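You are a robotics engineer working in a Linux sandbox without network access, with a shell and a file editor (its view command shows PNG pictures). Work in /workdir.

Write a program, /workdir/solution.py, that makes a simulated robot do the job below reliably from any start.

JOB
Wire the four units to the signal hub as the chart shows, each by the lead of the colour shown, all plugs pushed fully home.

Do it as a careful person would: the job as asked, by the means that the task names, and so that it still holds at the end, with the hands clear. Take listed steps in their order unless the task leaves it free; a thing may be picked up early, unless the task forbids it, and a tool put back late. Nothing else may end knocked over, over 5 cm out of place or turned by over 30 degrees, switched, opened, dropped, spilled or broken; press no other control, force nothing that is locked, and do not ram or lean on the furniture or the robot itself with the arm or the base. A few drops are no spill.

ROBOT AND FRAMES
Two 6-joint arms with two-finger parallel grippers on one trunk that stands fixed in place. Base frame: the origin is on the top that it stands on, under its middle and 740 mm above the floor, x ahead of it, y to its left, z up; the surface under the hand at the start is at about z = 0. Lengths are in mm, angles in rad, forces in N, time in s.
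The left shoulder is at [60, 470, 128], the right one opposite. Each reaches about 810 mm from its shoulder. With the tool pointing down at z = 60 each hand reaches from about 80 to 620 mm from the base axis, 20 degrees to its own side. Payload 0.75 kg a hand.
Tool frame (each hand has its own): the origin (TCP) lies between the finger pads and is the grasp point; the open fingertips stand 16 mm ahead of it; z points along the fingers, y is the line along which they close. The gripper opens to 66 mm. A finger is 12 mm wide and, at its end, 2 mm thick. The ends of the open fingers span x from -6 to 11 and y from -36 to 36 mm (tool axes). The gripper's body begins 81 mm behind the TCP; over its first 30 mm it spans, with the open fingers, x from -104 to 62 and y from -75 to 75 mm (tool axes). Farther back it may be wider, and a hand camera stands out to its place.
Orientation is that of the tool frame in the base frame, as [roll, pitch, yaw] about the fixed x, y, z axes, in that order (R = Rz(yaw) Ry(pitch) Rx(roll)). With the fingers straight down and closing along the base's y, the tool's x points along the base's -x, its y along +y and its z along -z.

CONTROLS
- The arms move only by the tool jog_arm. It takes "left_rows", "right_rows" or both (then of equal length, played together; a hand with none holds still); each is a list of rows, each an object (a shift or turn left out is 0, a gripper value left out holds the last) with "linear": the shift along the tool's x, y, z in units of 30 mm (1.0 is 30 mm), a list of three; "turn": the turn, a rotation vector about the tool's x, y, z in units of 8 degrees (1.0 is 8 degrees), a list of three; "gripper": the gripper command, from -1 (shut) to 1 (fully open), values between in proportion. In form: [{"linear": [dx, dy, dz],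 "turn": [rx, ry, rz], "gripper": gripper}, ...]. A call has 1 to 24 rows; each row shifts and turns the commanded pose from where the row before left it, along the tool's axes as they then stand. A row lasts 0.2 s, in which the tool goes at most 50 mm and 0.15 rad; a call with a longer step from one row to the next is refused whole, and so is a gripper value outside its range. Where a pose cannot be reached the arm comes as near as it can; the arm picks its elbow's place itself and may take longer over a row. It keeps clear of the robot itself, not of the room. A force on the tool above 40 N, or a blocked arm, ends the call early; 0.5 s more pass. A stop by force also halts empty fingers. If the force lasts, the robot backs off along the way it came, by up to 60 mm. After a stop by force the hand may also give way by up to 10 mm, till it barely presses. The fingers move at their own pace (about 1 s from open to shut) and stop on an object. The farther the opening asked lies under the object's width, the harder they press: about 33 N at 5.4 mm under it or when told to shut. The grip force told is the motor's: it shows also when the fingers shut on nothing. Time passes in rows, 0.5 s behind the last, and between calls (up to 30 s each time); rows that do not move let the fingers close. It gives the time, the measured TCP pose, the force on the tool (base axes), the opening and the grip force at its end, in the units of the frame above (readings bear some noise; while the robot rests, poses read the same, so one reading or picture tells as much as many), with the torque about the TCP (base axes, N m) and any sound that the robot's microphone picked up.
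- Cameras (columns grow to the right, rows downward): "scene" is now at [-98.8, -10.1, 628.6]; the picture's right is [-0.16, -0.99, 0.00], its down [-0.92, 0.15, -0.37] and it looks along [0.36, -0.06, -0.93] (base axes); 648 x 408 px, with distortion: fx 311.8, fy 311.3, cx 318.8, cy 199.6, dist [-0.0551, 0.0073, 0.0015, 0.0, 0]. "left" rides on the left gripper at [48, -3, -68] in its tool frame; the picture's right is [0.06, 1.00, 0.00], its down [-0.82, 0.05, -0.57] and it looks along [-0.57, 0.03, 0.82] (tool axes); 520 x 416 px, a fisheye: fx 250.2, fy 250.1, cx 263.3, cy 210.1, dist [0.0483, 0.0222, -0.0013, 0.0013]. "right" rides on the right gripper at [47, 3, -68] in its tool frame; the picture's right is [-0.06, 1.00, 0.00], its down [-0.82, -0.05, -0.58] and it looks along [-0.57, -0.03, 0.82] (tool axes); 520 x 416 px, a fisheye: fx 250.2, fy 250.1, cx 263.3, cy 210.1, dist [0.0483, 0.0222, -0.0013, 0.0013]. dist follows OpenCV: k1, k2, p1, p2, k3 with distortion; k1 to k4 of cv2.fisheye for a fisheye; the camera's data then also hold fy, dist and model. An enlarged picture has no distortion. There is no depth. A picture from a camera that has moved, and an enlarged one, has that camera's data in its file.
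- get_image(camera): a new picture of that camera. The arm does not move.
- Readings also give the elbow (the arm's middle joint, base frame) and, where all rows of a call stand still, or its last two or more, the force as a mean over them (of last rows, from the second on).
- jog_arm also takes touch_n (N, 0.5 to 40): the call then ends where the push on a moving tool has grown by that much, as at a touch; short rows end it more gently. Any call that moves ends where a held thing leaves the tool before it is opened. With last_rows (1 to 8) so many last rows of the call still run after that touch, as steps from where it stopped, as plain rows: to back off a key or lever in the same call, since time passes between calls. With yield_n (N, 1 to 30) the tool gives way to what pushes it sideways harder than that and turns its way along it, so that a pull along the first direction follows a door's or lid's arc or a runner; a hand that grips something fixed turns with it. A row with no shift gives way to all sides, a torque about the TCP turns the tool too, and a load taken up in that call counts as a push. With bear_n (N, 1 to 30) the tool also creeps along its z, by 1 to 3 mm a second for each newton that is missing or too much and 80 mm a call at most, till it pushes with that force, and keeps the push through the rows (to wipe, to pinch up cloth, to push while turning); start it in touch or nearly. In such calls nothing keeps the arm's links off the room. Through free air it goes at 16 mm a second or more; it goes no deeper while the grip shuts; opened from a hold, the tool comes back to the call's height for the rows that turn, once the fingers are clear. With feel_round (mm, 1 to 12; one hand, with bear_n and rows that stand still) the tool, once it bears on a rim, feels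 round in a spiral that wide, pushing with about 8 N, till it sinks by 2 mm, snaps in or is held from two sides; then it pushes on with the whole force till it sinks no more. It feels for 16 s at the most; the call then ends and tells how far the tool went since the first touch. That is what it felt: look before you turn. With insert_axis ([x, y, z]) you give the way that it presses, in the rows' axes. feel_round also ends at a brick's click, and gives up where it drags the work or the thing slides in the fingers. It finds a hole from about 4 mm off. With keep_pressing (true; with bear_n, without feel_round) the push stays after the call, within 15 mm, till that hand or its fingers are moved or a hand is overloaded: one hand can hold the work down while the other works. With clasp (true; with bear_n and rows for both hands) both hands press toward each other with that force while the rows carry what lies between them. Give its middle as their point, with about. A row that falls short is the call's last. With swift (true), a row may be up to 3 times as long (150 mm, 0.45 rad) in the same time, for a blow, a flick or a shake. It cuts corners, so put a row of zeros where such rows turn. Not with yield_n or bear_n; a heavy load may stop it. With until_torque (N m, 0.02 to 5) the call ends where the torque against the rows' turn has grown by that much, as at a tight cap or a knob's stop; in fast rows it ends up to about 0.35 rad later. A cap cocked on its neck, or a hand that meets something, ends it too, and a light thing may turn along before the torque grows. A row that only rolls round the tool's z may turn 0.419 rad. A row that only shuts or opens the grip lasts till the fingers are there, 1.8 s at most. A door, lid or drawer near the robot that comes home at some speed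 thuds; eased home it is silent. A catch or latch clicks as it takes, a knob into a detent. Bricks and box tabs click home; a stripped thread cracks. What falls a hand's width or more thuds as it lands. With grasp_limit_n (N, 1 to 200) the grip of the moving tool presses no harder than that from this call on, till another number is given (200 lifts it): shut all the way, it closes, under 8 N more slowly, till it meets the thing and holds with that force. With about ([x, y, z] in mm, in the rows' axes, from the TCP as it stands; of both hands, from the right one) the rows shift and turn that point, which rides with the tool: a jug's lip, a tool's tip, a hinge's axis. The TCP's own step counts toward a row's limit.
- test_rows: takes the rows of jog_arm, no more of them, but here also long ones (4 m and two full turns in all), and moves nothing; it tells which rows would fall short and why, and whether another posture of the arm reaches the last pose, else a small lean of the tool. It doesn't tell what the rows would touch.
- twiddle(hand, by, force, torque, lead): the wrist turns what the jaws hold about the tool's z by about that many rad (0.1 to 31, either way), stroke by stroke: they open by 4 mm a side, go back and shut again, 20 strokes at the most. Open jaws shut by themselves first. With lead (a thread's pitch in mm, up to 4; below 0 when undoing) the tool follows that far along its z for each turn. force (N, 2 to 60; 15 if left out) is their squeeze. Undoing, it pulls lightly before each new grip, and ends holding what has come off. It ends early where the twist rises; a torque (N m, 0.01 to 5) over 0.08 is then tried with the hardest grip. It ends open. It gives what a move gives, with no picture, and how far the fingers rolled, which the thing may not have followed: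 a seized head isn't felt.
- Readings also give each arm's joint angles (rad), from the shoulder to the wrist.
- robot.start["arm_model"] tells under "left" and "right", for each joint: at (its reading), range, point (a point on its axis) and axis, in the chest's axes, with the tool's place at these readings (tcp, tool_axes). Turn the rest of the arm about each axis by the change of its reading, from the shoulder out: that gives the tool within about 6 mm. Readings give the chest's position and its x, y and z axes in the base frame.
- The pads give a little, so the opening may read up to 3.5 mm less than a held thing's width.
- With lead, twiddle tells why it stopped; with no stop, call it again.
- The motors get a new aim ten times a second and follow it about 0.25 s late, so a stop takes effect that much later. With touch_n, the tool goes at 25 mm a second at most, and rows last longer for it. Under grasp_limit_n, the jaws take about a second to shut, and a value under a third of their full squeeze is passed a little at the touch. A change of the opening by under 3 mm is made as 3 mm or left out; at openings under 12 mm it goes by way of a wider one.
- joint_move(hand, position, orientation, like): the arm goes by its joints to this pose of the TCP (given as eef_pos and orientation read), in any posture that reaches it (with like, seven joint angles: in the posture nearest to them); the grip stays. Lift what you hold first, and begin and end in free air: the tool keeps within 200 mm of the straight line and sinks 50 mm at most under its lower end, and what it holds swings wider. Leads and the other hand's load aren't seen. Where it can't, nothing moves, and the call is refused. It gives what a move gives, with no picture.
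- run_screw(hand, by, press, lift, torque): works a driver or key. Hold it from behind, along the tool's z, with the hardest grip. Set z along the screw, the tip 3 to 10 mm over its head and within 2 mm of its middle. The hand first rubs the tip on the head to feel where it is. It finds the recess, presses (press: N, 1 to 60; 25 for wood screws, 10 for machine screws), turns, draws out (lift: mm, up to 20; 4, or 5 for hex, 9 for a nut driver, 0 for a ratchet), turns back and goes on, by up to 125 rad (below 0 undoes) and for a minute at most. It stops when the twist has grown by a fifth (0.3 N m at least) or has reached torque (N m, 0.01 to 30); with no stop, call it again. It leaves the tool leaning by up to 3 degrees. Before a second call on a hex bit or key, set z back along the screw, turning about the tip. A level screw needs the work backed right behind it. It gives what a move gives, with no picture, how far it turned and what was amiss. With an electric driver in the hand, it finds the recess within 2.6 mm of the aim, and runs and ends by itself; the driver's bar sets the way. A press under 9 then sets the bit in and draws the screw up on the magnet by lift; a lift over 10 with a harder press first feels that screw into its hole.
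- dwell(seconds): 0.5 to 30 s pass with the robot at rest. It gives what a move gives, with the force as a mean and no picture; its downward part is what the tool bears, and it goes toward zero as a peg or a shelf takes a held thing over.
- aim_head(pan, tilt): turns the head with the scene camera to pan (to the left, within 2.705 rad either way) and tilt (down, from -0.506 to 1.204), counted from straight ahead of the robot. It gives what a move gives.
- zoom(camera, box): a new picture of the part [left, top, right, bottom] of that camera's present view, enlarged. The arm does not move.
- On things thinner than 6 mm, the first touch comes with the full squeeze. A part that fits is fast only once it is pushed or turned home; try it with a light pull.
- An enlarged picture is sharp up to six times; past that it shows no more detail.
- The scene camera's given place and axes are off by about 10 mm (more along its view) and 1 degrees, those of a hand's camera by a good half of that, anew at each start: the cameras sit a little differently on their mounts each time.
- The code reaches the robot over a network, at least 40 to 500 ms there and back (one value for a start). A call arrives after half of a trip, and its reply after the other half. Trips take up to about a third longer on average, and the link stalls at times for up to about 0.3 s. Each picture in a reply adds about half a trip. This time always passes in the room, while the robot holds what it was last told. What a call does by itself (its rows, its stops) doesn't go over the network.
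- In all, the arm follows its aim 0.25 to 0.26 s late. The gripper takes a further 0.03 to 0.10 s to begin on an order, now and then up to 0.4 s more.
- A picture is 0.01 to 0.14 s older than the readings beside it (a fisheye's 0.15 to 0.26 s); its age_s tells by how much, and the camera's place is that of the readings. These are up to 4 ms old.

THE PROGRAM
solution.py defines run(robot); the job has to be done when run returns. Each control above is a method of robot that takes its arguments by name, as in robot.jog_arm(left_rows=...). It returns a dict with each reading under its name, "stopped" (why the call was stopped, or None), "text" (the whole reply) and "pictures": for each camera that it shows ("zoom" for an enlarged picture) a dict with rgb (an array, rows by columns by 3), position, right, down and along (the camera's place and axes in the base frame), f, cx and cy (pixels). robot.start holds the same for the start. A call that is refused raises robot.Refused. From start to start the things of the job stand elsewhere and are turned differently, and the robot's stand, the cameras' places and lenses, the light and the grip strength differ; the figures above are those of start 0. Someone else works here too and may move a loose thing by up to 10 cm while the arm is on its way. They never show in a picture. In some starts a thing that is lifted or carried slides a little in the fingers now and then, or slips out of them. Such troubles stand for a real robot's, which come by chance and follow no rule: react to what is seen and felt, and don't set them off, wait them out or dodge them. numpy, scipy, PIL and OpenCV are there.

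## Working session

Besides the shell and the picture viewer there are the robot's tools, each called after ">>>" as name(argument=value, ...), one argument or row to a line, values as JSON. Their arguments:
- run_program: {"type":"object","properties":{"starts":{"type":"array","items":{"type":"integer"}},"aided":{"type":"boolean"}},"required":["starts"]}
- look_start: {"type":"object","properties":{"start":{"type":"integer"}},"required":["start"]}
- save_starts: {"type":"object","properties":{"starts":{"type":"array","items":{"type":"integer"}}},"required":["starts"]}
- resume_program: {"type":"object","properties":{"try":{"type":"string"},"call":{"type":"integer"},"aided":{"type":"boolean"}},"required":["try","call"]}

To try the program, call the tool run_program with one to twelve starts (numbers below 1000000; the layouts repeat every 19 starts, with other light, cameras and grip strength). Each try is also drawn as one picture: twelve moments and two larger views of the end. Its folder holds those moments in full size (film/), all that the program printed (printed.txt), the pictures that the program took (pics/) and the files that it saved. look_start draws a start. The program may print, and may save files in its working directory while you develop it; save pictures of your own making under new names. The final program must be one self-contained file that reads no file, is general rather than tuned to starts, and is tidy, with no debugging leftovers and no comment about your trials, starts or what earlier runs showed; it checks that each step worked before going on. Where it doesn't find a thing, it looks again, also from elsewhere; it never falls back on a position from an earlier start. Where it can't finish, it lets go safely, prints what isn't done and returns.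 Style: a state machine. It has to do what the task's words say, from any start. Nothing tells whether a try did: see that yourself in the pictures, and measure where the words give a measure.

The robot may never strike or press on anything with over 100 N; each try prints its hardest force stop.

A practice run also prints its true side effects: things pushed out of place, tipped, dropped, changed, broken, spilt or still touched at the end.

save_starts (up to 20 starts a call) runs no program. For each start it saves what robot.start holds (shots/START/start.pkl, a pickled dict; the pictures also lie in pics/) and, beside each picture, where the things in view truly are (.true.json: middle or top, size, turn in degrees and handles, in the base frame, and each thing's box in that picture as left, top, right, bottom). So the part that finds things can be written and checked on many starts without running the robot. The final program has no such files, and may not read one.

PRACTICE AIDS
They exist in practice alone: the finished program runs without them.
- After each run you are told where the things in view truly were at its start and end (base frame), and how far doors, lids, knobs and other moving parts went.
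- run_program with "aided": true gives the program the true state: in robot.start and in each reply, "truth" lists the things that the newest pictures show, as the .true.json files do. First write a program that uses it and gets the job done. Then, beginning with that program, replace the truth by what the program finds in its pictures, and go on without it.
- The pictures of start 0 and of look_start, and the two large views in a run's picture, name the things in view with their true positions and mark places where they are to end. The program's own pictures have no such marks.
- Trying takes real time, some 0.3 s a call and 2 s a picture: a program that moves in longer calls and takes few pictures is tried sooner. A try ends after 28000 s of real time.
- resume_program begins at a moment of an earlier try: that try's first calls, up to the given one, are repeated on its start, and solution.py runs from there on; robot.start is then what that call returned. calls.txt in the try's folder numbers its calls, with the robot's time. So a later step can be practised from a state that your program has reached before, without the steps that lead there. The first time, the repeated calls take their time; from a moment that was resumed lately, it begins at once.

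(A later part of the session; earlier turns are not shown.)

View /workdir/tmp/m.png

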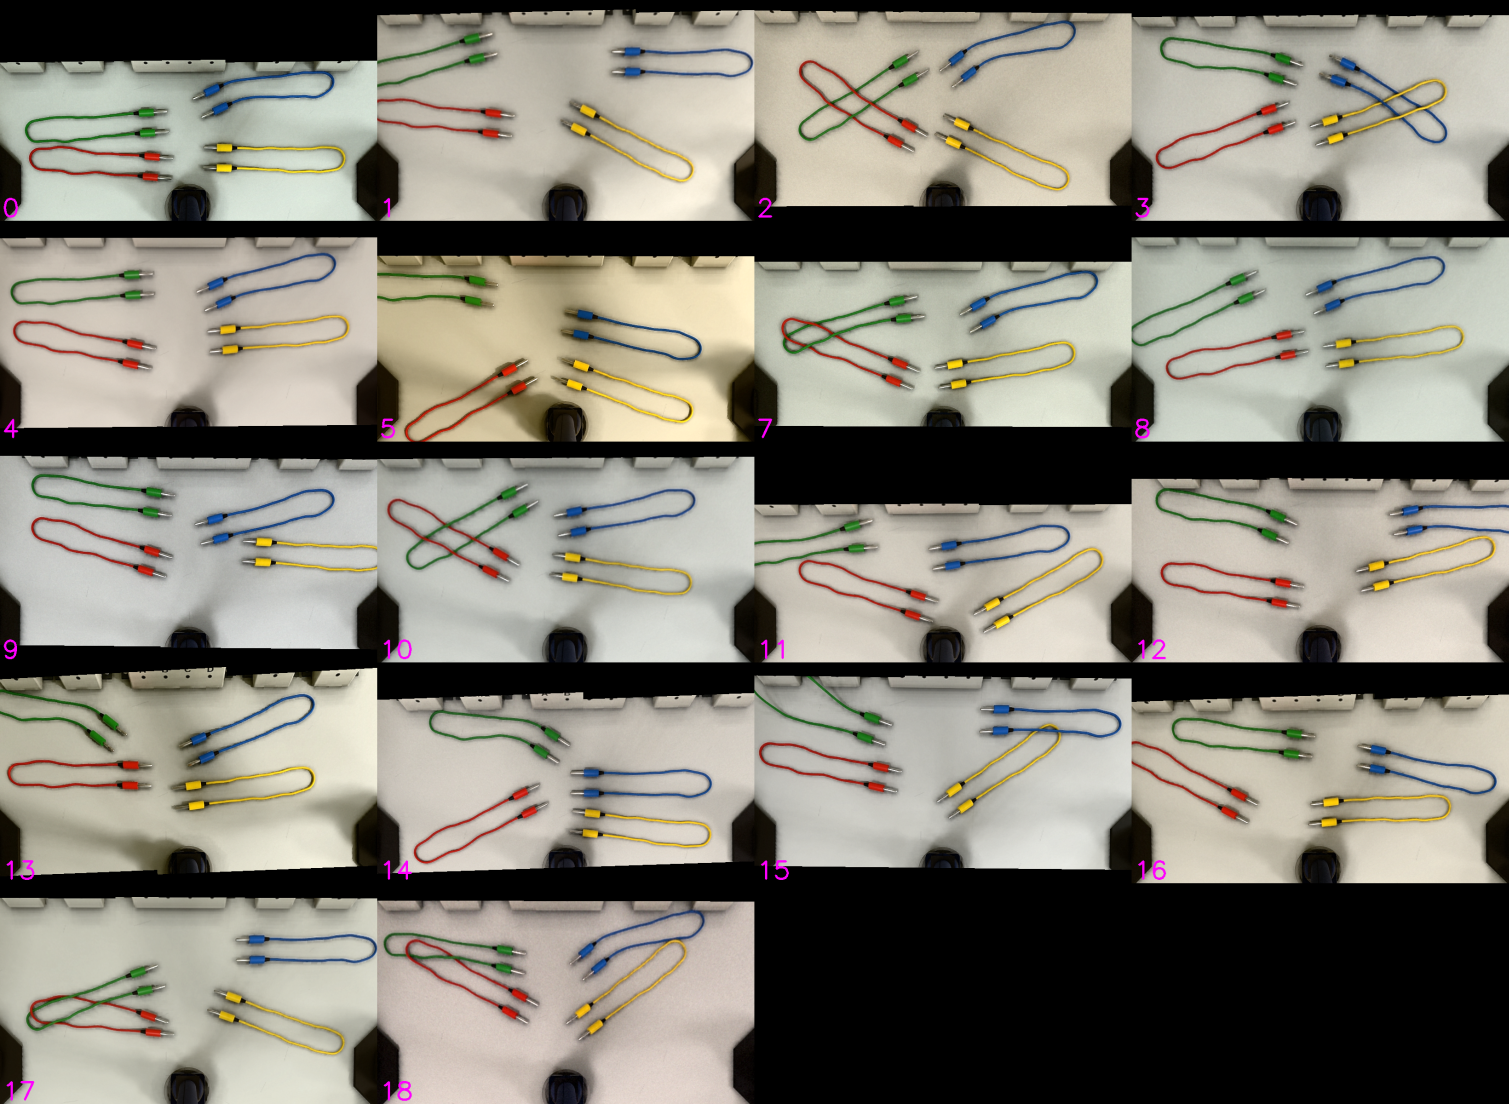

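```bash
cd /workdir; ls; wc -l src/*.py; cat src/e_arm.py
```

```text
a1.py
a2.py
a3.py
a4.py
build.py
cam.py
dev.py
devhead.py
ed.py
exp_grasp.py
exp_hole.py
exp_lib.py
kin.py
lib0.py
maps.py
mkexp.py
mont.py
out.txt
pics
plot.py
plugfit.py
pushes.py
raw.py
runs
shots
show.py
solution.py
src
src_bak1
src_bak2
src_bak3
start0
summ.py
t1.py
t10.py
t11.py
t12.py
t13.py
t14.py
t15.py
t16.py
t17.py
t18.py
t19.py
t2.py
t3.py
t4.py
t5.py
t6.py
t7.py
t8.py
t9.py
tmp
x1.py
x2.py
x3.py
x4.py
x5.py
   36 src/a_head.py
  141 src/b_geom.py
  192 src/c_rig.py
  335 src/d_plug.py
  271 src/e_arm.py
  130 src/f_cal.py
  249 src/g_plan.py
  138 src/h_job.py
  337 src/i_steps.py
 1829 total


# ---------------------------------------------------------------- the arms

HOLD = np.array([0.0, 0.0, 12.0])  # where the middle of a held handle lies in the tool's frame


class Setback(Exception):
    """A step did not work out; the job goes on from a fresh look at the table."""


class Snag(Setback):
    """Something, most likely another cable, has caught on the hand or on what it holds."""


class Arm:
    """One arm with its gripper and camera.

    Poses are true ones: the offsets of the joints' readings and of the camera's mount are allowed for.
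    The joints trail their aim, so `aim` and `q` (what is read) are kept apart.
    """

    JOINTS = [0, 1, 3, 4, 5, 6]
    STIFFNESS = np.array([68.0, 250.0, 250.0, 58.0, 115.0, 60.0]) * 1e3
    FULL_WIDTH = 66.0

    def __init__(self, robot, hand):
        self.robot, self.hand, self.side = robot, hand, SIDE[hand]
        start = robot.start
        model = start["arm_model"][hand]
        chest = Pose(start["chest position"])
        self.home = np.array(model["at"])[self.JOINTS]
        self.limits = np.array(model["range"])[self.JOINTS]
        self.pivots = chest.point(np.array(model["point"])[self.JOINTS])
        self.axes = np.array([unit(model["axis"][joint]) for joint in self.JOINTS])
        self.tool = Pose(chest.point(model["tcp"]), Rotation.from_matrix(np.transpose(model["tool_axes"])).as_matrix())
        self.offsets = np.zeros(6)
        self.mount = Pose()
        self.snapped = False
        self.take(start)
        self.aim = self.q + self.sag(self.q)
        lens = View(start["pictures"][hand])
        self.lens = lens.placed(self.read.inverse().times(lens))

    def take(self, reply):
        self.read = Pose(reply[f"{self.hand}_eef_pos"],
                         Rotation.from_euler("xyz", reply[f"{self.hand}_orientation"]).as_matrix())
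        self.q = self.solve(self.read, np.array(reply[f"{self.hand}_joint angles"])[self.JOINTS])
        self.width = reply[f"{self.hand}_width"]
        self.force = np.array(reply[f"{self.hand}_wrist_force"])
        self.snapped = self.snapped or "snap" in reply["text"]
        self.reply = reply

    @property
    def pose(self):
        return self.forward(self.q + self.offsets)

    def camera_at(self, q):
        return self.forward(q + self.offsets).times(self.lens).times(self.mount)

    def chain(self, q):
        """The tool's pose, and the pivots and axes of the joints."""
        link, pivots, axes = Pose(), [], []
        for pivot, axis, angle in zip(self.pivots, self.axes, q - self.home):
            pivots.append(link.point(pivot))
            axes.append(link.R @ axis)
            spin = turn(axis, angle)
            link = link.times(Pose(pivot - spin @ pivot, spin))
        return link.times(self.tool), np.array(pivots), np.array(axes)

    def forward(self, q):
        return self.chain(q)[0]

    def solve(self, pose, q):
        q = np.array(q, float)
        for _ in range(60):
            tool, pivots, axes = self.chain(q)
            error = np.r_[pose.p - tool.p, rotvec(pose.R @ tool.R.T)]
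            step = np.linalg.lstsq(np.vstack([np.cross(axes, tool.p - pivots).T, axes.T]), error, rcond=None)[0]
            q += step * min(1.0, 0.4 / (np.abs(step).max() + 1e-12))
            if np.abs(step).max() < 1e-5:
                break
        return q

    def joints_for(self, pose, spare=0.0):
        """The readings at which the tool is at a pose, or None if that leaves less than `spare` of the reach."""
        wrist = pose.point(self.tool.local(self.pivots[4]))
        reach = np.linalg.norm(np.diff(self.pivots[[1, 2, 4]], axis=0), axis=1).sum()
        if np.linalg.norm(wrist - self.pivots[1]) > reach - 8.0 - spare:
            return None
        seed = self.home.copy()
        swing = wrap(yaw_of(wrist - self.pivots[1]) - yaw_of(self.pivots[4] - self.pivots[1]))
        seed[0] += swing * self.axes[0, 2]
        seed[5] += wrap(yaw_of(pose.R[:, 1]) - yaw_of(self.tool.R[:, 1]) - swing) * self.axes[5, 2]
        q = wrap(self.solve(pose, seed) - self.offsets)
        margin = 0.03 + min(0.025 * spare, 0.15)
        inside = np.all((q > self.limits[:, 0] + margin) & (q < self.limits[:, 1] - margin))
        return q if inside and np.linalg.norm(self.forward(q + self.offsets).p - pose.p) < 0.5 else None

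    def within_reach(self, pose):
        """The pose or, if the arm cannot take it with ease, the nearest one to it that is shifted or turned."""
        inwards = unit((self.pivots[1] - pose.p) * [1, 1, 0])
        changes = sorted(itertools.product(range(-100, 160, 5), (0.0, 0.15, -0.15, 0.4, -0.4)),
                         key=lambda change: abs(change[0]) + 100 * abs(change[1]))
        others = (Pose(pose.p + way * inwards, turn(UP, angle) @ pose.R) for way, angle in changes)
        return next((other for other in others if self.joints_for(other, 4.0) is not None), pose)

    def target(self, pose):
        q = self.joints_for(pose)
        if q is None:
            raise Setback(f"the {self.hand} arm cannot reach {pose.p.round()}")
        return q

    def rows(self, start, end, step):
        """Rows that take the tool on a straight line from one set of readings to another."""
        first, last = self.forward(start), self.forward(end)
        axes = [self.forward(q).R for q in np.linspace(start, end, 9)]
        swing = 8 * max(np.linalg.norm(rotvec(a.T @ b)) for a, b in zip(axes, axes[1:]))
        count = max(int(np.ceil(max(np.linalg.norm(last.p - first.p) / step, swing / 0.12))), 1)
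        axes = [self.forward(q).R for q in np.linspace(start, end, count + 1)]
        return [{"linear": ((last.p - first.p) @ a / count / 30.0).tolist(),
                 "turn": (rotvec(a.T @ b) / np.radians(8.0)).tolist()} for a, b in zip(axes, axes[1:])]

    def jog(self, rows):
        """Play rows; False if the robot stopped them."""
        for first in range(0, len(rows), 24):
            self.take(self.robot.jog_arm(**{f"{self.hand}_rows": rows[first:first + 24]}))
            log_reply(self)  # dev
            if self.reply["stopped"]:
                self.aim = self.q + self.sag(self.q)
                return False
        return True

    def send(self, aim, step=30.0):
        rows = self.rows(self.aim, aim, step)
        self.aim = aim
        return self.jog(rows)

    def move(self, *poses, step=30.0):
        """Go through poses in free air."""
        aims = [self.aim] + [q + self.sag(q) for q in map(self.target, poses)]
        rows = [row for start, end in zip(aims, aims[1:]) for row in self.rows(start, end, step)]
        self.aim = aims[-1]
        if not self.jog(rows) or np.abs(self.aim - self.q).max() > 0.09:
            self.send(self.q + self.sag(self.q))
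            raise Snag(f"the {self.hand} arm was held up on its way")

    def anchor(self):
        """Rows only shift the aim and a stop resets it, so give it afresh as a whole pose. For free air only."""
        aim = self.forward(self.aim)
        self.take(self.robot.joint_move(hand=self.hand, position=aim.p.tolist(),
                                        orientation=Rotation.from_matrix(aim.R).as_euler("xyz").tolist(),
                                        like=np.insert(self.aim, 2, 0.0).tolist()))

    def stretch(self, q):
        return np.linalg.norm((self.forward(q).p - self.pivots[1])[:2])

    def sag(self, q):
        """How far the aim must lead to bear the arm's weight."""
        stretch = self.stretch(q)
        return -1e-3 * np.array([1.0, 0.048 * stretch - 6.2, 0.012 * stretch + 4.5, 2.0, 0.5, 1.0])

    def lag(self, q):
        """How far the aim must lead before the joints start to turn up, and to turn down."""
        friction = 1e-3 * np.array([2.5, 0.025 * self.stretch(q), 5.0, 2.5, 3.0, 2.0])
        return self.sag(q) + friction, self.sag(q) - friction

    def step_to(self, pose, most=0.05):
        """One correction towards a pose, with the joints' lag allowed for."""
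        target = self.target(pose)
        error, lead = target - self.q, self.aim - self.q
        up, down = self.lag(target)
        lead = np.where(error > 0.002, np.maximum(lead, up), np.where(error < -0.002, np.minimum(lead, down), lead))
        return self.send(target + np.clip(lead, -most, most), 15.0)

    def settle(self, pose, within, point=(0.0, 0.0, 0.0), tries=8):
        """Correct until a point of the tool is that near its place; tells whether it is."""
        for count in range(tries + 1):
            miss = self.pose.point(point) - pose.point(point)
            close = np.all(np.abs(miss) < within) and np.linalg.norm(rotvec(self.pose.R @ pose.R.T)) < 0.025
            if close or count == tries or not self.step_to(pose):
                log("settle", count, miss)  # dev
                return close

    def give(self, force, point):
        """How far the aim must lead for the tool to push with a force at a point."""
        _, pivots, axes = self.chain(self.q + self.offsets)
        return np.cross(axes, point - pivots) @ force / self.STIFFNESS

    def grip(self, width):
        self.jog([{"gripper": 2.0 * width / self.FULL_WIDTH - 1.0}, {}, {}])

    def picture(self, box=None):
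        """A picture of the hand's camera at rest, enlarged on a box if one is given."""
        self.take(self.robot.dwell(seconds=0.5))
        reply = self.robot.get_image(camera=self.hand) if box is None else self.robot.zoom(camera=self.hand, box=box)
        return View(next(iter(reply["pictures"].values()))).placed(self.camera_at(self.q))

    def look(self, points):
        """An enlarged picture of some points."""
        return self.picture(self.lens.placed(self.camera_at(self.q)).box(points))


class Stroke:
    """A straight move into or out of a socket in small steps. `at` gives the tool's pose for a depth along the way."""

    MOST_FORCE = 26.0
    MOST_LEAD = 72.0  # with its aim farther ahead, the arm counts as blocked

    def __init__(self, arm, at, way):
        self.arm, self.at, self.way = arm, at, way
        here = arm.target(at(self.depth))
        self.lead = np.where(arm.target(at(self.depth + 1.0)) > here, *arm.lag(here))

    @property
    def depth(self):
        return (self.arm.pose.point(HOLD) - self.at(0.0).point(HOLD)) @ self.way

    def step(self, length, force=0.0, steering=0.0, wiggle=np.zeros(3)):
        """Go on by a length, steering back to the line; tells how far the tool got."""
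        arm, before = self.arm, self.depth
        aim = arm.target(self.at(before + length)) + self.lead + arm.give(wiggle, arm.pose.point(HOLD) + 30 * self.way)
        push = arm.give(force * self.way, arm.pose.point(HOLD))
        while push.any() and np.linalg.norm(arm.forward(aim + push).p - arm.read.p) > self.MOST_LEAD:
            push *= 0.99 * (np.abs(push).max() > 0.01)
        arm.send(aim + push, 6.0)
        log("step %.1f F%.1f" % (length, force), "%.1f" % self.depth, ((arm.pose.point(HOLD) - self.at(self.depth).point(HOLD)) @ frame(self.way, [0, 1, 0]))[1:], arm.force)  # dev
        up, down = arm.lag(arm.q)
        self.lead = np.clip(self.lead + steering * (arm.target(self.at(self.depth)) - arm.q), down - 0.008, up + 0.008)
        return self.depth - before

    def advance(self, depth, length):
        """Go through free air to a depth."""
        for _ in range(12):
            if self.depth < depth - 0.7:
                self.step(np.clip(depth - self.depth, 1.5, length), steering=0.6)

    def enter(self):
        """Feel the pin into the mouth with a light push; tells whether it went in."""
        self.advance(-1.0, 2.0)
        force = 0.0
        while self.depth < 7.0 and force < 12.0:
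            if self.step(1.8, force, steering=0.4) < 0.6:
                force += np.clip(force, 0.5, 2.0)
        return self.depth > 6.0

    def drive(self, depth, done=lambda: False):
        """Go on with growing force, wiggling where it sticks, until that is done or a depth is reached; ease off."""
        arm, force = self.arm, 2.0
        outwards = unit((arm.pose.p - arm.pivots[1]) * [1, 1, 0]) * np.sign(self.way[0])
        wiggles = 3 * [-4 * UP, 4 * outwards, 4 * UP, 2 * outwards]
        wiggle = np.zeros(3)
        for _ in range(40):
            if done() or self.depth >= depth or not wiggles:
                break
            if self.step(2.0, force, wiggle=wiggle) < 1.5:
                wiggle = wiggles.pop(0) if force >= 17.0 else wiggle
                force = min(force + np.clip(34.0 - np.linalg.norm(arm.force), 0.0, 3.0), self.MOST_FORCE)
            if arm.reply["stopped"]:
                return
        arm.send(arm.q + (self.lead + arm.sag(arm.q)) / 2, 12.0)

    def push_home(self):
        """Tells whether the plug snapped home."""
        self.arm.snapped = False
        self.drive(PIN_LENGTH + 7.0, lambda: self.arm.snapped)
        return self.arm.snapped

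    def back_off(self):
        for _ in range(3):
            self.arm.step_to(self.at(self.depth - 4.0))
```

```bash
cd /workdir; cat src/i_steps.py
```

```text
    def check_sockets(self, strip):
        """The plugs that are in sockets, by socket; those that have come loose are struck off."""
        depths = {socket: strip.depth_in(self.rig.sockets[socket], self.rig.inward, self.wanted[socket])
                  for socket in self.entered if socket in self.home or self.pressed[socket] <= MOST_PRESSES}
        log("ROUND", self.rounds, "home", sorted(self.home), depths)  # dev
        self.entered = {socket for socket, depth in depths.items() if depth is not None}
        self.home = {socket for socket in self.home & self.entered if depths[socket] > PIN_LENGTH - 7}
        inward = self.rig.inward
        return {socket: Plug(self.wanted[socket], self.rig.sockets[socket] + (depths[socket] - TIP_AHEAD) * inward, inward)
                for socket in self.entered}

    def plan_on(self, table, seated, open_sockets, spare=0):
        """A planner for the free plugs on a map, with some spare finds of each colour."""
        known = [plug.centre for plug in seated.values()]
        plugs = [plug for colour, sockets in open_sockets.items() if sockets
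                 for plug in table.plugs(colour, known)[:len(sockets) + spare]]
        plugs = [next((other for other in self.turned[::-1] if other.overlaps(plug)), plug) for plug in plugs]
        return Planner(self.arms, self.rig, table, plugs, seated, self.misses)

    def choose(self):
        """Look at the table and decide what to do next."""
        self.rounds += 1
        self.task = None
        checkpoint(self)  # dev
        table, strip = self.map_table()
        keep("map", table.rgb)  # dev
        seated = self.check_sockets(strip)
        if len(self.home) == len(self.wanted) or self.rounds > MOST_ROUNDS:
            return None
        open_sockets = {colour: [socket for socket in sorted(self.wanted, reverse=True)
                                 if self.wanted[socket] == colour and socket not in self.entered] for colour in HUES}
        self.planner = self.plan_on(table, seated, open_sockets)
        for socket in self.entered - self.home:
            self.task = Task(self.planner.taker(socket), seated[socket], socket=socket)
            self.pressed[socket] += 1
            return self.press if self.pressed[socket] <= MOST_PRESSES else self.unplug
        colours = self.planner.lead_order(open_sockets)
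        if all(plug.colour != colours[0] for plug in self.planner.plugs):
            second_look = self.plan_on(self.search_table(), seated, open_sockets)
            self.planner.plugs += [plug for plug in second_look.plugs if plug.colour == colours[0]]
        self.task = self.next_task(colours, open_sockets, strip)
        if self.task is None:
            self.planner = self.plan_on(self.search_table(), seated, open_sockets, spare=2)
            self.task = self.next_task(colours, open_sockets, strip)
        if self.task is None:
            print("No plug that is left can be taken.")
            return None
        log("TASK", self.task.arm.hand, self.task.plug, self.task.grasp, self.task.socket, self.task.spot)  # dev
        return self.pick

    def next_task(self, colours, open_sockets, strip):
        """Clear the socket. Take a plug by its handle; if that is buried or was missed twice, by its cable first."""
        for colour in colours:
            socket = self.planner.next_socket(colour, open_sockets[colour])
            task = self.planner.off_socket(strip, socket) if self.swept[socket] < MOST_SWEEPS else None
            self.swept[socket] += task is not None
            log("SWEEP", socket, task is not None)  # dev
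            if task is None and self.fumbles[colour] < 2:
                task = self.planner.by_handle(colour, socket, 4.0)
            task = task or self.planner.by_cable(colour, socket) or self.planner.by_handle(colour, socket, np.inf)
            if task is not None:
                return task
        return None

    def see_lying(self, guess):
        """Where a plug that is not held really is, and whether a cable lies across its pin."""
        view = self.task.arm.look(guess.surface(-40.0, TIP_AHEAD, 18.0))
        keep("lying", view, guess)  # dev
        plug = fit_plug(view, guess)
        if plug is None:
            raise Setback(f"the {guess.colour} plug does not show where it was seen")
        if not boot_behind(view, plug):
            self.turned.append(Plug(plug.colour, guess.centre, direction(yaw_of(-plug.axis))))
            raise Setback(f"the {guess.colour} plug points the other way")
        log("lying", plug.centre, np.degrees(yaw_of(plug.axis)), np.degrees(plug.axis[2]), "moved", plug.centre - guess.centre)  # dev
        return plug, pin_covered(view, plug)

    def check_grip(self):
        width = self.task.arm.width
        if not (EMPTY_GRIP < width < 6.5 if self.task.by_cable else 11.5 < width < 14.7):
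            raise Setback(f"the fingers are {width} mm apart and do not hold what they should")

    def see_held(self, also=np.zeros((0, 3))):
        """Measure anew how the plug lies in the fingers; gives the picture."""
        arm, task = self.task.arm, self.task
        view = arm.look(np.vstack([task.held.carried(arm.pose).surface(-28.0, TIP_AHEAD + 4, 13.0), also]))
        keep("held", view, task.held.carried(arm.pose))  # dev
        self.check_grip()
        plug = fit_plug(view, task.held.carried(arm.pose), held=True)
        task.measured = plug is not None
        if task.measured:
            held = plug.carried(arm.pose.inverse())
            log("held", held.centre, held.tip, np.degrees(np.arcsin(held.axis[2])))  # dev
            if np.linalg.norm(np.cross(held.centre - HOLD, held.axis)) > 11.0 or abs(held.axis[1]) > 0.2:
                raise Setback("another plug has come along between the fingers")
            if not boot_behind(view, plug):
                raise Setback("the plug is held the wrong way round")
            task.held = held
        return view

    def see_free(self, also=np.zeros((0, 3))):
        """The same, and make sure that no cable has come along."""
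        view = self.see_held(also)
        plug = self.task.held.carried(self.task.arm.pose)
        if handle_covered(view, plug) or (self.task.measured and pin_covered(view, plug)):
            raise Snag("a cable rides on the plug")
        return view

    def hover(self, pose):
        """Come down from above to a pose in free air."""
        arm = self.task.arm
        arm.move(arm.within_reach(pose.shifted(100 * UP)), arm.within_reach(pose))

    def pick(self):
        """Take hold of a plug or its cable, draw it out from under other cables, and lift it."""
        task = self.task
        arm, grasp, plug = task.arm, task.grasp, task.plug
        arm.grip(grasp.opening)
        self.hover(grasp.pose(plug).shifted(45 * UP - 12 * plug.axis))
        covered = task.by_cable or self.planner.cable_ahead(plug)
        if not task.by_cable:
            plug, _ = self.see_lying(plug)
            arm.settle(grasp.pose(plug).shifted(20 * UP), 2.0, tries=4)
            plug, crossed = self.see_lying(plug)
            covered = covered or crossed
        pose = grasp.pose(plug)
        arm.settle(pose.shifted(10 * UP), 1.5, tries=5)
        arm.settle(pose, [2.0, 2.0, 1.0], tries=4)
        arm.grip(0.0)
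        log("grip", arm.width, covered)  # dev
        self.check_grip()
        task.held = grasp.held(plug.colour)
        self.turned.clear()
        if task.by_cable:
            self.fumbles[plug.colour] = 0
        if covered:
            back = self.planner.room_behind(task, pose, 60.0)
            pose = arm.within_reach(pose.shifted(8 * UP - back * task.plug.axis))
            arm.move(pose, step=12.0)
        arm.move(arm.within_reach(pose.shifted(60 * UP)), step=20.0)
        task.lifted = arm.pose
        if not task.by_cable:
            self.see_free()
        return self.lay_down if task.socket is None else self.insert

    def carry(self, pose):
        """Take what is held out to the open strip between the pole and the rig, then to a pose."""
        arm = self.task.arm
        place = self.rig.local(arm.pose.p)[0]
        shift = np.clip(place, 140.0 - self.rig.p[0], -110.0) - place
        detour = [arm.within_reach(arm.pose.shifted(shift * self.rig.inward))] if abs(shift) > 10 else []
        arm.move(*detour, arm.within_reach(pose), step=20.0)
        self.check_grip()

    def lay_down(self):
        """Put the plug on its spot."""
        task = self.task

        def over_spot(height):
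            lying = above_table(pose_putting(task.held, task.spot.tip, task.spot.axis), 2 * HANDLE_RADIUS)
            return task.arm.within_reach(lying.shifted(height * UP))

        self.carry(over_spot(60.0))
        if not task.by_cable:
            self.see_held()
        task.arm.settle(over_spot(15.0), 3.0, tries=3)
        task.arm.settle(over_spot(0.5), [4.0, 4.0, 1.5], tries=3)
        return self.withdraw

    def insert(self):
        """Bring the pin into its socket by sight, then push the plug home."""
        arm, task, inward = self.task.arm, self.task, self.rig.inward
        socket = self.rig.sockets[task.socket]

        def at(depth, height=0.0):
            return pose_putting(task.held, socket + depth * inward + height * UP, inward)

        self.carry(at(-65.0, 40.0))
        self.see_free()
        if not task.measured:
            raise Setback("the held plug cannot be made out")
        if arm.joints_for(at(PIN_LENGTH + 8.0)) is None or self.planner.clearance(at(PIN_LENGTH - 4.0), 15.0) < 2.0:
            raise Setback("the plug lies badly in the fingers")
        arm.move(at(-34.0, 25.0), step=15.0)
        for _ in range(4):
            arm.settle(at(-24.0, 5.0), 3.0, tries=2)
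            stroke = Stroke(arm, at, inward)
            for gap in (16.0, 8.0):
                stroke.advance(-gap, 3.0)
                view = self.see_free(ring(socket, inward, 9.0))
                keep("socket", view, socket, inward, task.held.carried(arm.pose))  # dev
                found = fit_socket(view, socket, inward, task.held.carried(arm.pose))
                log("socket moved", found is not None and (found - socket) @ self.rig.R)  # dev
                socket = socket if found is None else found - AIM_BELOW * UP
            if stroke.enter():
                self.see_held()
                plug = task.held.carried(arm.pose)
                mouth = plug.centre + plug.axis * ((socket - plug.centre) @ inward / (plug.axis @ inward))
                log("BIAS", arm.hand, task.plug.colour, task.socket, (mouth - socket) @ self.rig.R, np.degrees(plug.axis @ self.rig.R), stroke.depth)  # dev
                if np.linalg.norm(mouth - socket) < 3.0 and stroke.depth > 5.0:
                    socket = mouth
                    self.entered.add(task.socket)
                    self.pressed[task.socket] = 0
                    return self.seat(stroke)
            stroke.back_off()
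            if not task.measured:
                break
        raise Setback("the pin does not find the socket")

    def seat(self, stroke):
        if stroke.push_home():
            self.home.add(self.task.socket)
            self.misses.clear()
            self.fumbles.clear()
        return self.withdraw

    def take_seated(self, grasp):
        """Shut the fingers on a plug that is part way in; gives the tool's pose for each depth of the pin."""
        arm, inward = self.task.arm, self.rig.inward
        arm.grip(grasp.opening)
        self.hover(grasp.pose(self.task.plug).shifted(35 * UP - 10 * inward))
        plug, _ = self.see_lying(self.task.plug)
        arm.settle(grasp.pose(plug).shifted(15 * UP - 2 * inward), 1.5, tries=4)
        arm.settle(grasp.pose(plug), 1.2, tries=5)
        arm.grip(0.0)
        log("boot", arm.width)  # dev
        pose, start = arm.pose, (plug.tip - self.rig.sockets[self.task.socket]) @ inward
        return lambda depth: pose.shifted((depth - start) * inward)

    def press(self):
        """Push a plug that is part way in home, from behind its handle."""
        at = self.take_seated(Grasp(ahead=-25.5))
        return self.seat(Stroke(self.task.arm, at, self.rig.inward))

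    def unplug(self):
        """Pull out a plug that will not go home and lay it down, to start afresh."""
        task = self.task
        task.grasp = Grasp(ahead=-4.0)
        at = self.take_seated(task.grasp)
        self.check_grip()
        stroke = Stroke(task.arm, lambda out: at(-out), -self.rig.inward)
        stroke.drive(5.0)
        if stroke.depth < 0.0:
            raise Setback("the plug does not come out")
        self.entered.discard(task.socket)
        task.held = task.grasp.held(task.plug.colour)
        return self.put_away

    def back_away(self):
        """Take the held plug away from the rig and off the table."""
        arm = self.task.arm
        back = min(-70.0 - self.rig.local(self.task.held.carried(arm.pose).tip)[0], 0.0) * self.rig.inward
        rise = max(70.0 - arm.pose.p[2], 0.0) * UP
        arm.move(arm.within_reach(arm.pose.shifted(back + 0.2 * rise)),
                 arm.within_reach(arm.pose.shifted(back + rise)), step=15.0)

    def put_away(self):
        """Find a spot for the held plug."""
        self.back_away()
        self.task.spot = self.planner.free_spot(self.task, self.task.arm)
        return self.set_down if self.task.spot is None else self.lay_down

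    def put_back(self):
        """Return to where the plug was lifted, so that a cable that has caught on it goes slack."""
        if np.linalg.norm(self.task.arm.pose.p - self.task.lifted.p) > 20.0:
            self.back_away()
            self.task.arm.move(self.task.arm.within_reach(self.task.lifted), step=15.0)
        return self.set_down

    def set_down(self):
        """Lower what is held to the table where it is."""
        arm = self.task.arm
        if self.rig.local(arm.pose.p)[0] < -60.0:
            for height in (35.0, 18.0):
                arm.settle(arm.within_reach(arm.pose.shifted((height - arm.pose.point(HOLD)[2]) * UP)), 4.0, tries=3)
        return self.withdraw

    def clear(self, arm):
        """Let go, rise, and leave the head's view."""
        arm.grip(max(26.0, arm.width))
        if arm.pose.p[2] < 150.0:
            above = arm.within_reach(arm.pose.shifted(50 * UP - 8 * self.rig.inward))
            place = self.rig.local(above.p)[0]
            shift = np.clip(place, 140.0 - self.rig.p[0], -90.0) - place
            arm.move(above, arm.within_reach(above.shifted(shift * self.rig.inward + 70 * UP)), step=20.0)
        self.park(arm)

    def withdraw(self):
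        self.task.held = None
        self.clear(self.task.arm)
        return self.choose

    def recover(self, snagged):
        """After a setback: put down what is held, clear the hand, and look afresh."""
        task = self.task
        if task is None:
            for arm in self.arms:
                self.clear(arm)
            return self.survey if self.planner is None else self.choose
        task.setbacks += 1
        if task.setbacks == 1:
            self.misses.append(task)
            self.fumbles[task.plug.colour] = 1 if task.by_cable else self.fumbles[task.plug.colour] + 1 + snagged
        if task.held is None or task.arm.width < EMPTY_GRIP or task.socket in self.entered or task.setbacks > 2:
            return self.withdraw
        if task.setbacks == 1 and snagged and task.lifted is not None:
            return self.put_back
        return self.put_away if task.setbacks == 1 and task.spot is None and not snagged else self.set_down

    def finish(self):
        """Leave both hands empty and clear, and tell how the job stands."""
        if self.task is not None and self.task.held is not None and self.task.socket not in self.entered:
            with contextlib.suppress(Setback, self.robot.Refused):
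                self.set_down()
        for arm in self.arms:
            with contextlib.suppress(Setback, self.robot.Refused):
                self.clear(arm)
        missing = [f"the {colour} lead's {'hub' if socket < 4 else 'unit'} end" for socket, colour in self.wanted.items()
                   if socket not in self.home]
        print("All plugs are home." if self.home and not missing else f"Not done: {', '.join(missing) or 'any plug'}.")


def run(robot):
    job = Job(robot)
    state, setbacks = job.survey, 0
    state = resume(job) or state  # dev
    while state is not None and setbacks < MOST_SETBACKS:
        try:
            log("STATE", getattr(state, "__name__", "recover"))  # dev
            state = state()
        except (Setback, robot.Refused) as setback:
            print(f"Setback: {setback}.")
            log("SETBACK", setback)  # dev
            state = functools.partial(job.recover, isinstance(setback, Snag))
            setbacks += 1
    job.finish()
```

```bash
cd /workdir; cat src/g_plan.py
```

```text
# ---------------------------------------------------------------- planning

TILT = 22.0
REACH_SPARE = 22.0
CABLE_SPAN = 400.0  # how far apart the plugs of a lead may be taken
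CABLE_HOLD = 55.0  # a cable is handled as if a plug lay this far ahead of the fingers


def above_table(pose, opening):
    """The pose, raised if need be till the fingertips clear the table."""
    corners = list(itertools.product((-6.0, 6.0), (-opening / 2, opening / 2), [16.0]))
    return pose.shifted(max(0.5 - pose.point(corners)[:, 2].min(), 0.0) * UP)


@dataclass(frozen=True)
class Grasp:
    """How the hand meets a plug: angles in degrees, and how far ahead of the handle's middle the fingers close."""
    tilt: float = TILT
    roll: float = 0.0
    skew: float = 0.0
    ahead: float = 0.0

    @property
    def opening(self):
        return (32.0 if self.ahead == -CABLE_HOLD else 25.0) + 0.3 * abs(self.skew)

    @property
    def awkwardness(self):
        return abs(self.tilt - TILT) / 12 + abs(self.roll) / 14 + abs(self.skew) / 18 + max(self.ahead, 0) / 8 + min(abs(self.ahead), 12) / 12

    def pose(self, plug):
        lean = hand_pose(np.zeros(3), *np.radians([self.skew, self.tilt, self.roll]))
        axes = frame(plug.axis, np.cross(UP, plug.axis)) @ lean.R
        return above_table(Pose(plug.centre + self.ahead * plug.axis - axes @ HOLD, axes), self.opening)

    def held(self, colour):
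        """Where the plug should lie in the tool's frame once the fingers have shut on it."""
        axis = direction(np.pi, np.radians(self.tilt))
        return Plug(colour, HOLD - self.ahead * axis, axis)


GRASPS = [Grasp(*way) for way in itertools.product((TILT, 32.0, 12.0), (0.0, 13.0, -13.0),
                                                   (0.0, 15.0, -15.0, 30.0, -30.0), (0.0, -7.0, 5.0, -12.0, 11.0))]
CABLE_GRASPS = [Grasp(tilt, roll, 0.0, -CABLE_HOLD) for tilt in (10.0, -8.0, 24.0) for roll in (0.0, 8.0, -8.0)]


@dataclass
class Task:
    """A plug to take to a socket or, where that cannot be done at once, to a free spot."""
    arm: Arm
    plug: Plug
    grasp: Grasp = Grasp()
    socket: int = None
    spot: Plug = None
    held: Plug = None  # how the plug lies in the tool's frame while it is off the table
    lifted: Pose = None  # where the hand was once it had lifted the plug
    measured: bool = False
    setbacks: int = 0

    @property
    def by_cable(self):
        return self.grasp in CABLE_GRASPS


def pose_putting(held, tip, axis):
    """The pose of the tool at which a held plug has its tip at a place and points along an axis."""
    axes = frame(axis, np.cross(UP, axis)) @ frame(held.axis, [0.0, 1.0, 0.0]).T
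    return Pose(tip - axes @ held.tip, axes)


def gripper_points(opening):
    """Points on the fingers, the rail, the camera with its bracket, and the wrist, in the tool's frame."""
    points = []
    for z in np.linspace(16, -69, 9):
        x, y = np.interp(-z, [-16, 59], [6, 28]), opening / 2 + np.interp(-z, [-16, 34, 69], [2, 24, 27])
        points += itertools.product((-x, 0, x), (-y, y), [z])
    points += itertools.product((-35, 0, 30), np.linspace(-76, 76, 9), (-69, -106))
    points += itertools.product([62], (-16, 16), (-59, -85))
    points += itertools.product((-65, -110), (-28, 0, 28), (-88, -138))
    points += itertools.product((-40, 0, 40), (-40, 0, 40), (-150, -200, -240))
    return np.array(points, float)


class Planner:
    """Picks the next plug, the hand and grasp for it, and where it goes."""

    def __init__(self, arms, rig, table, plugs, seated, misses):
        self.arms, self.rig, self.table, self.plugs, self.misses = arms, rig, table, plugs, misses
        self.seated = list(seated.values())
        self.seats = {plug.colour: plug.centre for plug in self.seated}
        boxes = [([0, -102, 0], [75, 102, 66])]
        for y in rig.spread[4:]:
            boxes += [([0, y - 42, 0], [70, y + 42, 66]), ([10, y - 38, 0], [70, y + 38, 135])]
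        boxes += [([-55, rig.spread[socket] - 9, 0], [0, rig.spread[socket] + 9, 43]) for socket in seated]
        pole = rig.local(np.zeros(3))
        boxes += [(pole - [50, 50, 0], pole + [48, 50, 45]), (pole - [120, 30, 0], pole + [30, 30, 700])]
        for arm in arms:
            foot = rig.local(arm.pivots[0] * [1, 1, 0])
            boxes.append((foot - [95, 95, 0], foot + [95, 95, 190]))
        self.low, self.high = np.array(boxes, float).transpose(1, 0, 2)

    def clearance(self, pose, opening):
        points = self.rig.local(pose.point(gripper_points(opening)))[:, None]
        return np.linalg.norm(np.maximum(np.maximum(self.low - points, points - self.high), 0), axis=2).min()

    def fits(self, arm, plug, grasp, spare=5.0):
        pose = grasp.pose(plug)
        return self.clearance(pose, grasp.opening) > 6.0 and all(
            arm.joints_for(pose.shifted(height * UP), spare) is not None for height in (0.0, 70.0))

    def reaches(self, arm, socket):
        seated = Plug("", self.rig.sockets[socket] - HANDLE_LENGTH / 2 * self.rig.inward, self.rig.inward)
        return arm.joints_for(Grasp().pose(seated), REACH_SPARE) is not None

    def room_behind(self, task, pose, most):
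        """How far, up to `most`, the hand can draw a plug back along the table and then lift it."""
        for way in np.linspace(most, 0.0, 7):
            back = pose.shifted(-way * task.plug.axis)
            if self.clearance(back, 15.0) > 6.0 and task.arm.joints_for(back.shifted(70 * UP), 4.0) is not None:
                return way
        return 0.0

    def cable_ahead(self, plug):
        """Whether a cable lies over the front of a plug, or close to it."""
        things = self.table.coloured.copy()
        handle = self.table.pixels(plug.surface(-18.0, 19.0, HANDLE_RADIUS + 2)).round().astype(np.int32)
        cv2.fillConvexPoly(things, cv2.convexHull(handle), 0.0)
        things = np.maximum(things, self.table.coloured - self.table.masks[plug.colour])
        yaw = np.array([yaw_of(plug.axis)])
        return self.table.share(things, [plug.centre], yaw, np.arange(4, 56), np.arange(-5, 6)).item() > 0.03

    def crowding(self, image, plug, grasp, aside):
        """The share of the ground at some distances beside the fingers' middle that things take up."""
        yaw = np.array([yaw_of(plug.axis) + np.radians(grasp.skew)])
        middle = plug.centre + (grasp.ahead - 1.0) * plug.axis
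        return self.table.share(image, [middle], yaw, np.linspace(-9, 9, 10), np.r_[aside, -aside]).item()

    def missed(self, arm, plug, grasp):
        """How much the earlier misses at about the same place count against a grasp."""
        place = grasp.pose(plug).p
        return sum(1.0 + (miss.arm is arm and miss.grasp == grasp) for miss in self.misses
                   if miss.plug.colour == plug.colour and np.linalg.norm(miss.grasp.pose(miss.plug).p - place) < 15)

    def best_grasp(self, arm, plug, grasps):
        """The cost of the best of some grasps with an arm, how much is in its way, and that grasp; or None."""
        if np.linalg.norm((plug.centre - arm.pivots[1])[:2]) > 760:
            return None
        things = self.table.clutter(self.plugs, plug if grasps is GRASPS else None)
        cables = self.table.coloured - self.table.masks[plug.colour]
        options = []
        for grasp in grasps:
            in_way = (10 * self.crowding(things, plug, grasp, np.linspace(10, grasp.opening / 2 + 6, 5))
                      + 20 * self.crowding(cables, plug, grasp, np.array([1.0, 3.0, 5.0, 7.0])))
            options.append((grasp.awkwardness + in_way + self.missed(arm, plug, grasp), in_way, grasp))
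        options.sort(key=lambda option: option[0])
        return next((option for option in options if self.fits(arm, plug, option[2])), None)

    def free_spot(self, task, taker):
        """A clear place where the task's arm can lay its plug and another arm can take it; or None."""
        things = self.table.clutter([other for other in self.plugs if other is not task.plug], task.plug)
        things -= 0.6 * self.table.masks[task.plug.colour] * things
        options = []
        for back, y, yaw in itertools.product(range(90, 330, 15), range(-210, 211, 15), range(-80, 81, 20)):
            spot = Plug(task.plug.colour, self.rig.point([-back, y, HANDLE_RADIUS]), direction(np.radians(yaw)))
            wrist = spot.centre[1] - 70 * spot.axis[1]
            slack = np.linalg.norm(spot.centre - self.seats.get(spot.colour, spot.centre)) < CABLE_SPAN
            if slack and spot.centre[0] > 110 and (abs(wrist) < 85 or (taker is task.arm and wrist * taker.side > 0)):
                centres, yaws = [spot.centre], np.array([yaw_of(spot.axis)])
                under = self.table.share(things, centres, yaws, np.arange(-30, 48, 3), np.arange(-21, 22, 3)).item()
                around = self.table.share(things, centres, yaws, np.arange(-60, 70, 4), np.arange(-48, 49, 4)).item()
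                swing = abs(wrap(yaws[0] - yaw_of(task.plug.axis)))
                options.append((40 * under + 20 * around + 0.7 * swing + abs(back - 140) / 200, spot))
        options.sort(key=lambda option: option[0])
        laying = Grasp(task.grasp.tilt, ahead=task.grasp.ahead)
        return next((spot for _, spot in options if self.clearance(laying.pose(spot), 25.0) > 25.0
                     and self.fits(task.arm, spot, laying, 25.0) and self.fits(taker, spot, Grasp(), 25.0)), None)

    def taker(self, socket):
        """The arm that is nearer to a socket."""
        return max(self.arms, key=lambda arm: arm.side * self.rig.sockets[socket][1])

    def first_task(self, options, socket):
        """Of (cost, task) pairs the cheapest task that has a socket or gets a spot; or None."""
        for _, task in sorted(options, key=lambda option: option[0]):
            if task.socket is None:
                task.spot = self.free_spot(task, self.taker(socket))
            if task.socket is not None or task.spot is not None:
                return task
        return None

    def by_handle(self, colour, socket, most_in_way):
        """The task that brings a plug of a colour to a socket, or nearer to it; or None."""
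        options = []
        for plug, arm in itertools.product(self.plugs, self.arms):
            option = self.best_grasp(arm, plug, GRASPS) if plug.colour == colour else None
            if option is not None and option[1] < most_in_way:
                direct = self.reaches(arm, socket) and option[2].ahead < 8.0
                cost = option[0] - self.rig.local(plug.centre)[0] / 80 + 3.0 * (not direct)
                log("  option", plug.colour, plug.centre[:2], arm.hand, option, direct, cost)  # dev
                options.append((cost, Task(arm, plug, option[2], socket if direct else None)))
        return self.first_task(options, socket)

    def by_cable(self, colour, socket):
        """The task that draws a buried or cornered plug into the open by its cable; or None."""
        seat = self.seats.get(colour, self.rig.point([200.0, 0.0, 0.0]))
        ends = [plug.centre for plug in self.plugs if plug.colour == colour] or [self.table.far_end(colour, seat)]
        options = []
        for end in (end for end in ends if end is not None):
            for (way, place, towards), arm in itertools.product(self.table.cable_holds(colour, end), self.arms):
                plug = Plug(colour, place + CABLE_HOLD * towards + UP, towards)
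                option = self.best_grasp(arm, plug, CABLE_GRASPS)
                if option is not None:
                    near_seat = np.linalg.norm(place - seat) < 150
                    options.append((option[0] + 2 * option[1] + way / 40 + 4 * near_seat, Task(arm, plug, option[2])))
        return self.first_task(options, socket)

    def off_socket(self, strip, socket):
        """The task that draws a cable away that hangs across a socket; or None."""
        mouth, inward = self.rig.sockets[socket], self.rig.inward
        options = []
        for colour, mask in strip.masks.items():
            if strip.share(mask, [mouth], np.array([self.rig.yaw]), np.arange(-18, 15), np.arange(-12, 13)) < 0.03:
                continue
            for (way, place, along), arm in itertools.product(self.table.cable_holds(colour, mouth), self.arms):
                towards = along * np.sign(along @ inward)
                plug = Plug(colour, place + CABLE_HOLD * towards + UP, towards)
                option = self.best_grasp(arm, plug, CABLE_GRASPS)
                if option is not None and all(np.linalg.norm(place - seat.centre) > 90 for seat in self.seated):
                    task = Task(arm, plug, option[2], spot=plug.carried(Pose(-80 * inward)))
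                    options.append((option[0] + 2 * option[1] + way / 40 - 2 * towards @ inward, task))
        return min(options, key=lambda option: option[0])[1] if options else None

    def next_socket(self, colour, sockets):
        """A lead that lies on its unit's side is plugged in there first; else at the hub, so that less is dragged."""
        same_side = self.rig.local(self.table.middle(colour))[1] * self.rig.spread[sockets[0]] > 0
        return sockets[0 if same_side else -1]

    def lead_order(self, open_sockets):
        """The colours still to be wired: a begun lead first, then those that lie near the rig."""
        waiting = [colour for colour, sockets in open_sockets.items() if sockets]

        def rank(colour):
            places = [self.rig.local(plug.centre) for plug in self.plugs if plug.colour == colour]
            crossing = any(place[1] * self.rig.spread[open_sockets[colour][0]] < 0 for place in places)
            return len(open_sockets[colour]), min((-place[0] for place in places), default=500) + 50 * crossing

        return sorted(waiting, key=rank)
```

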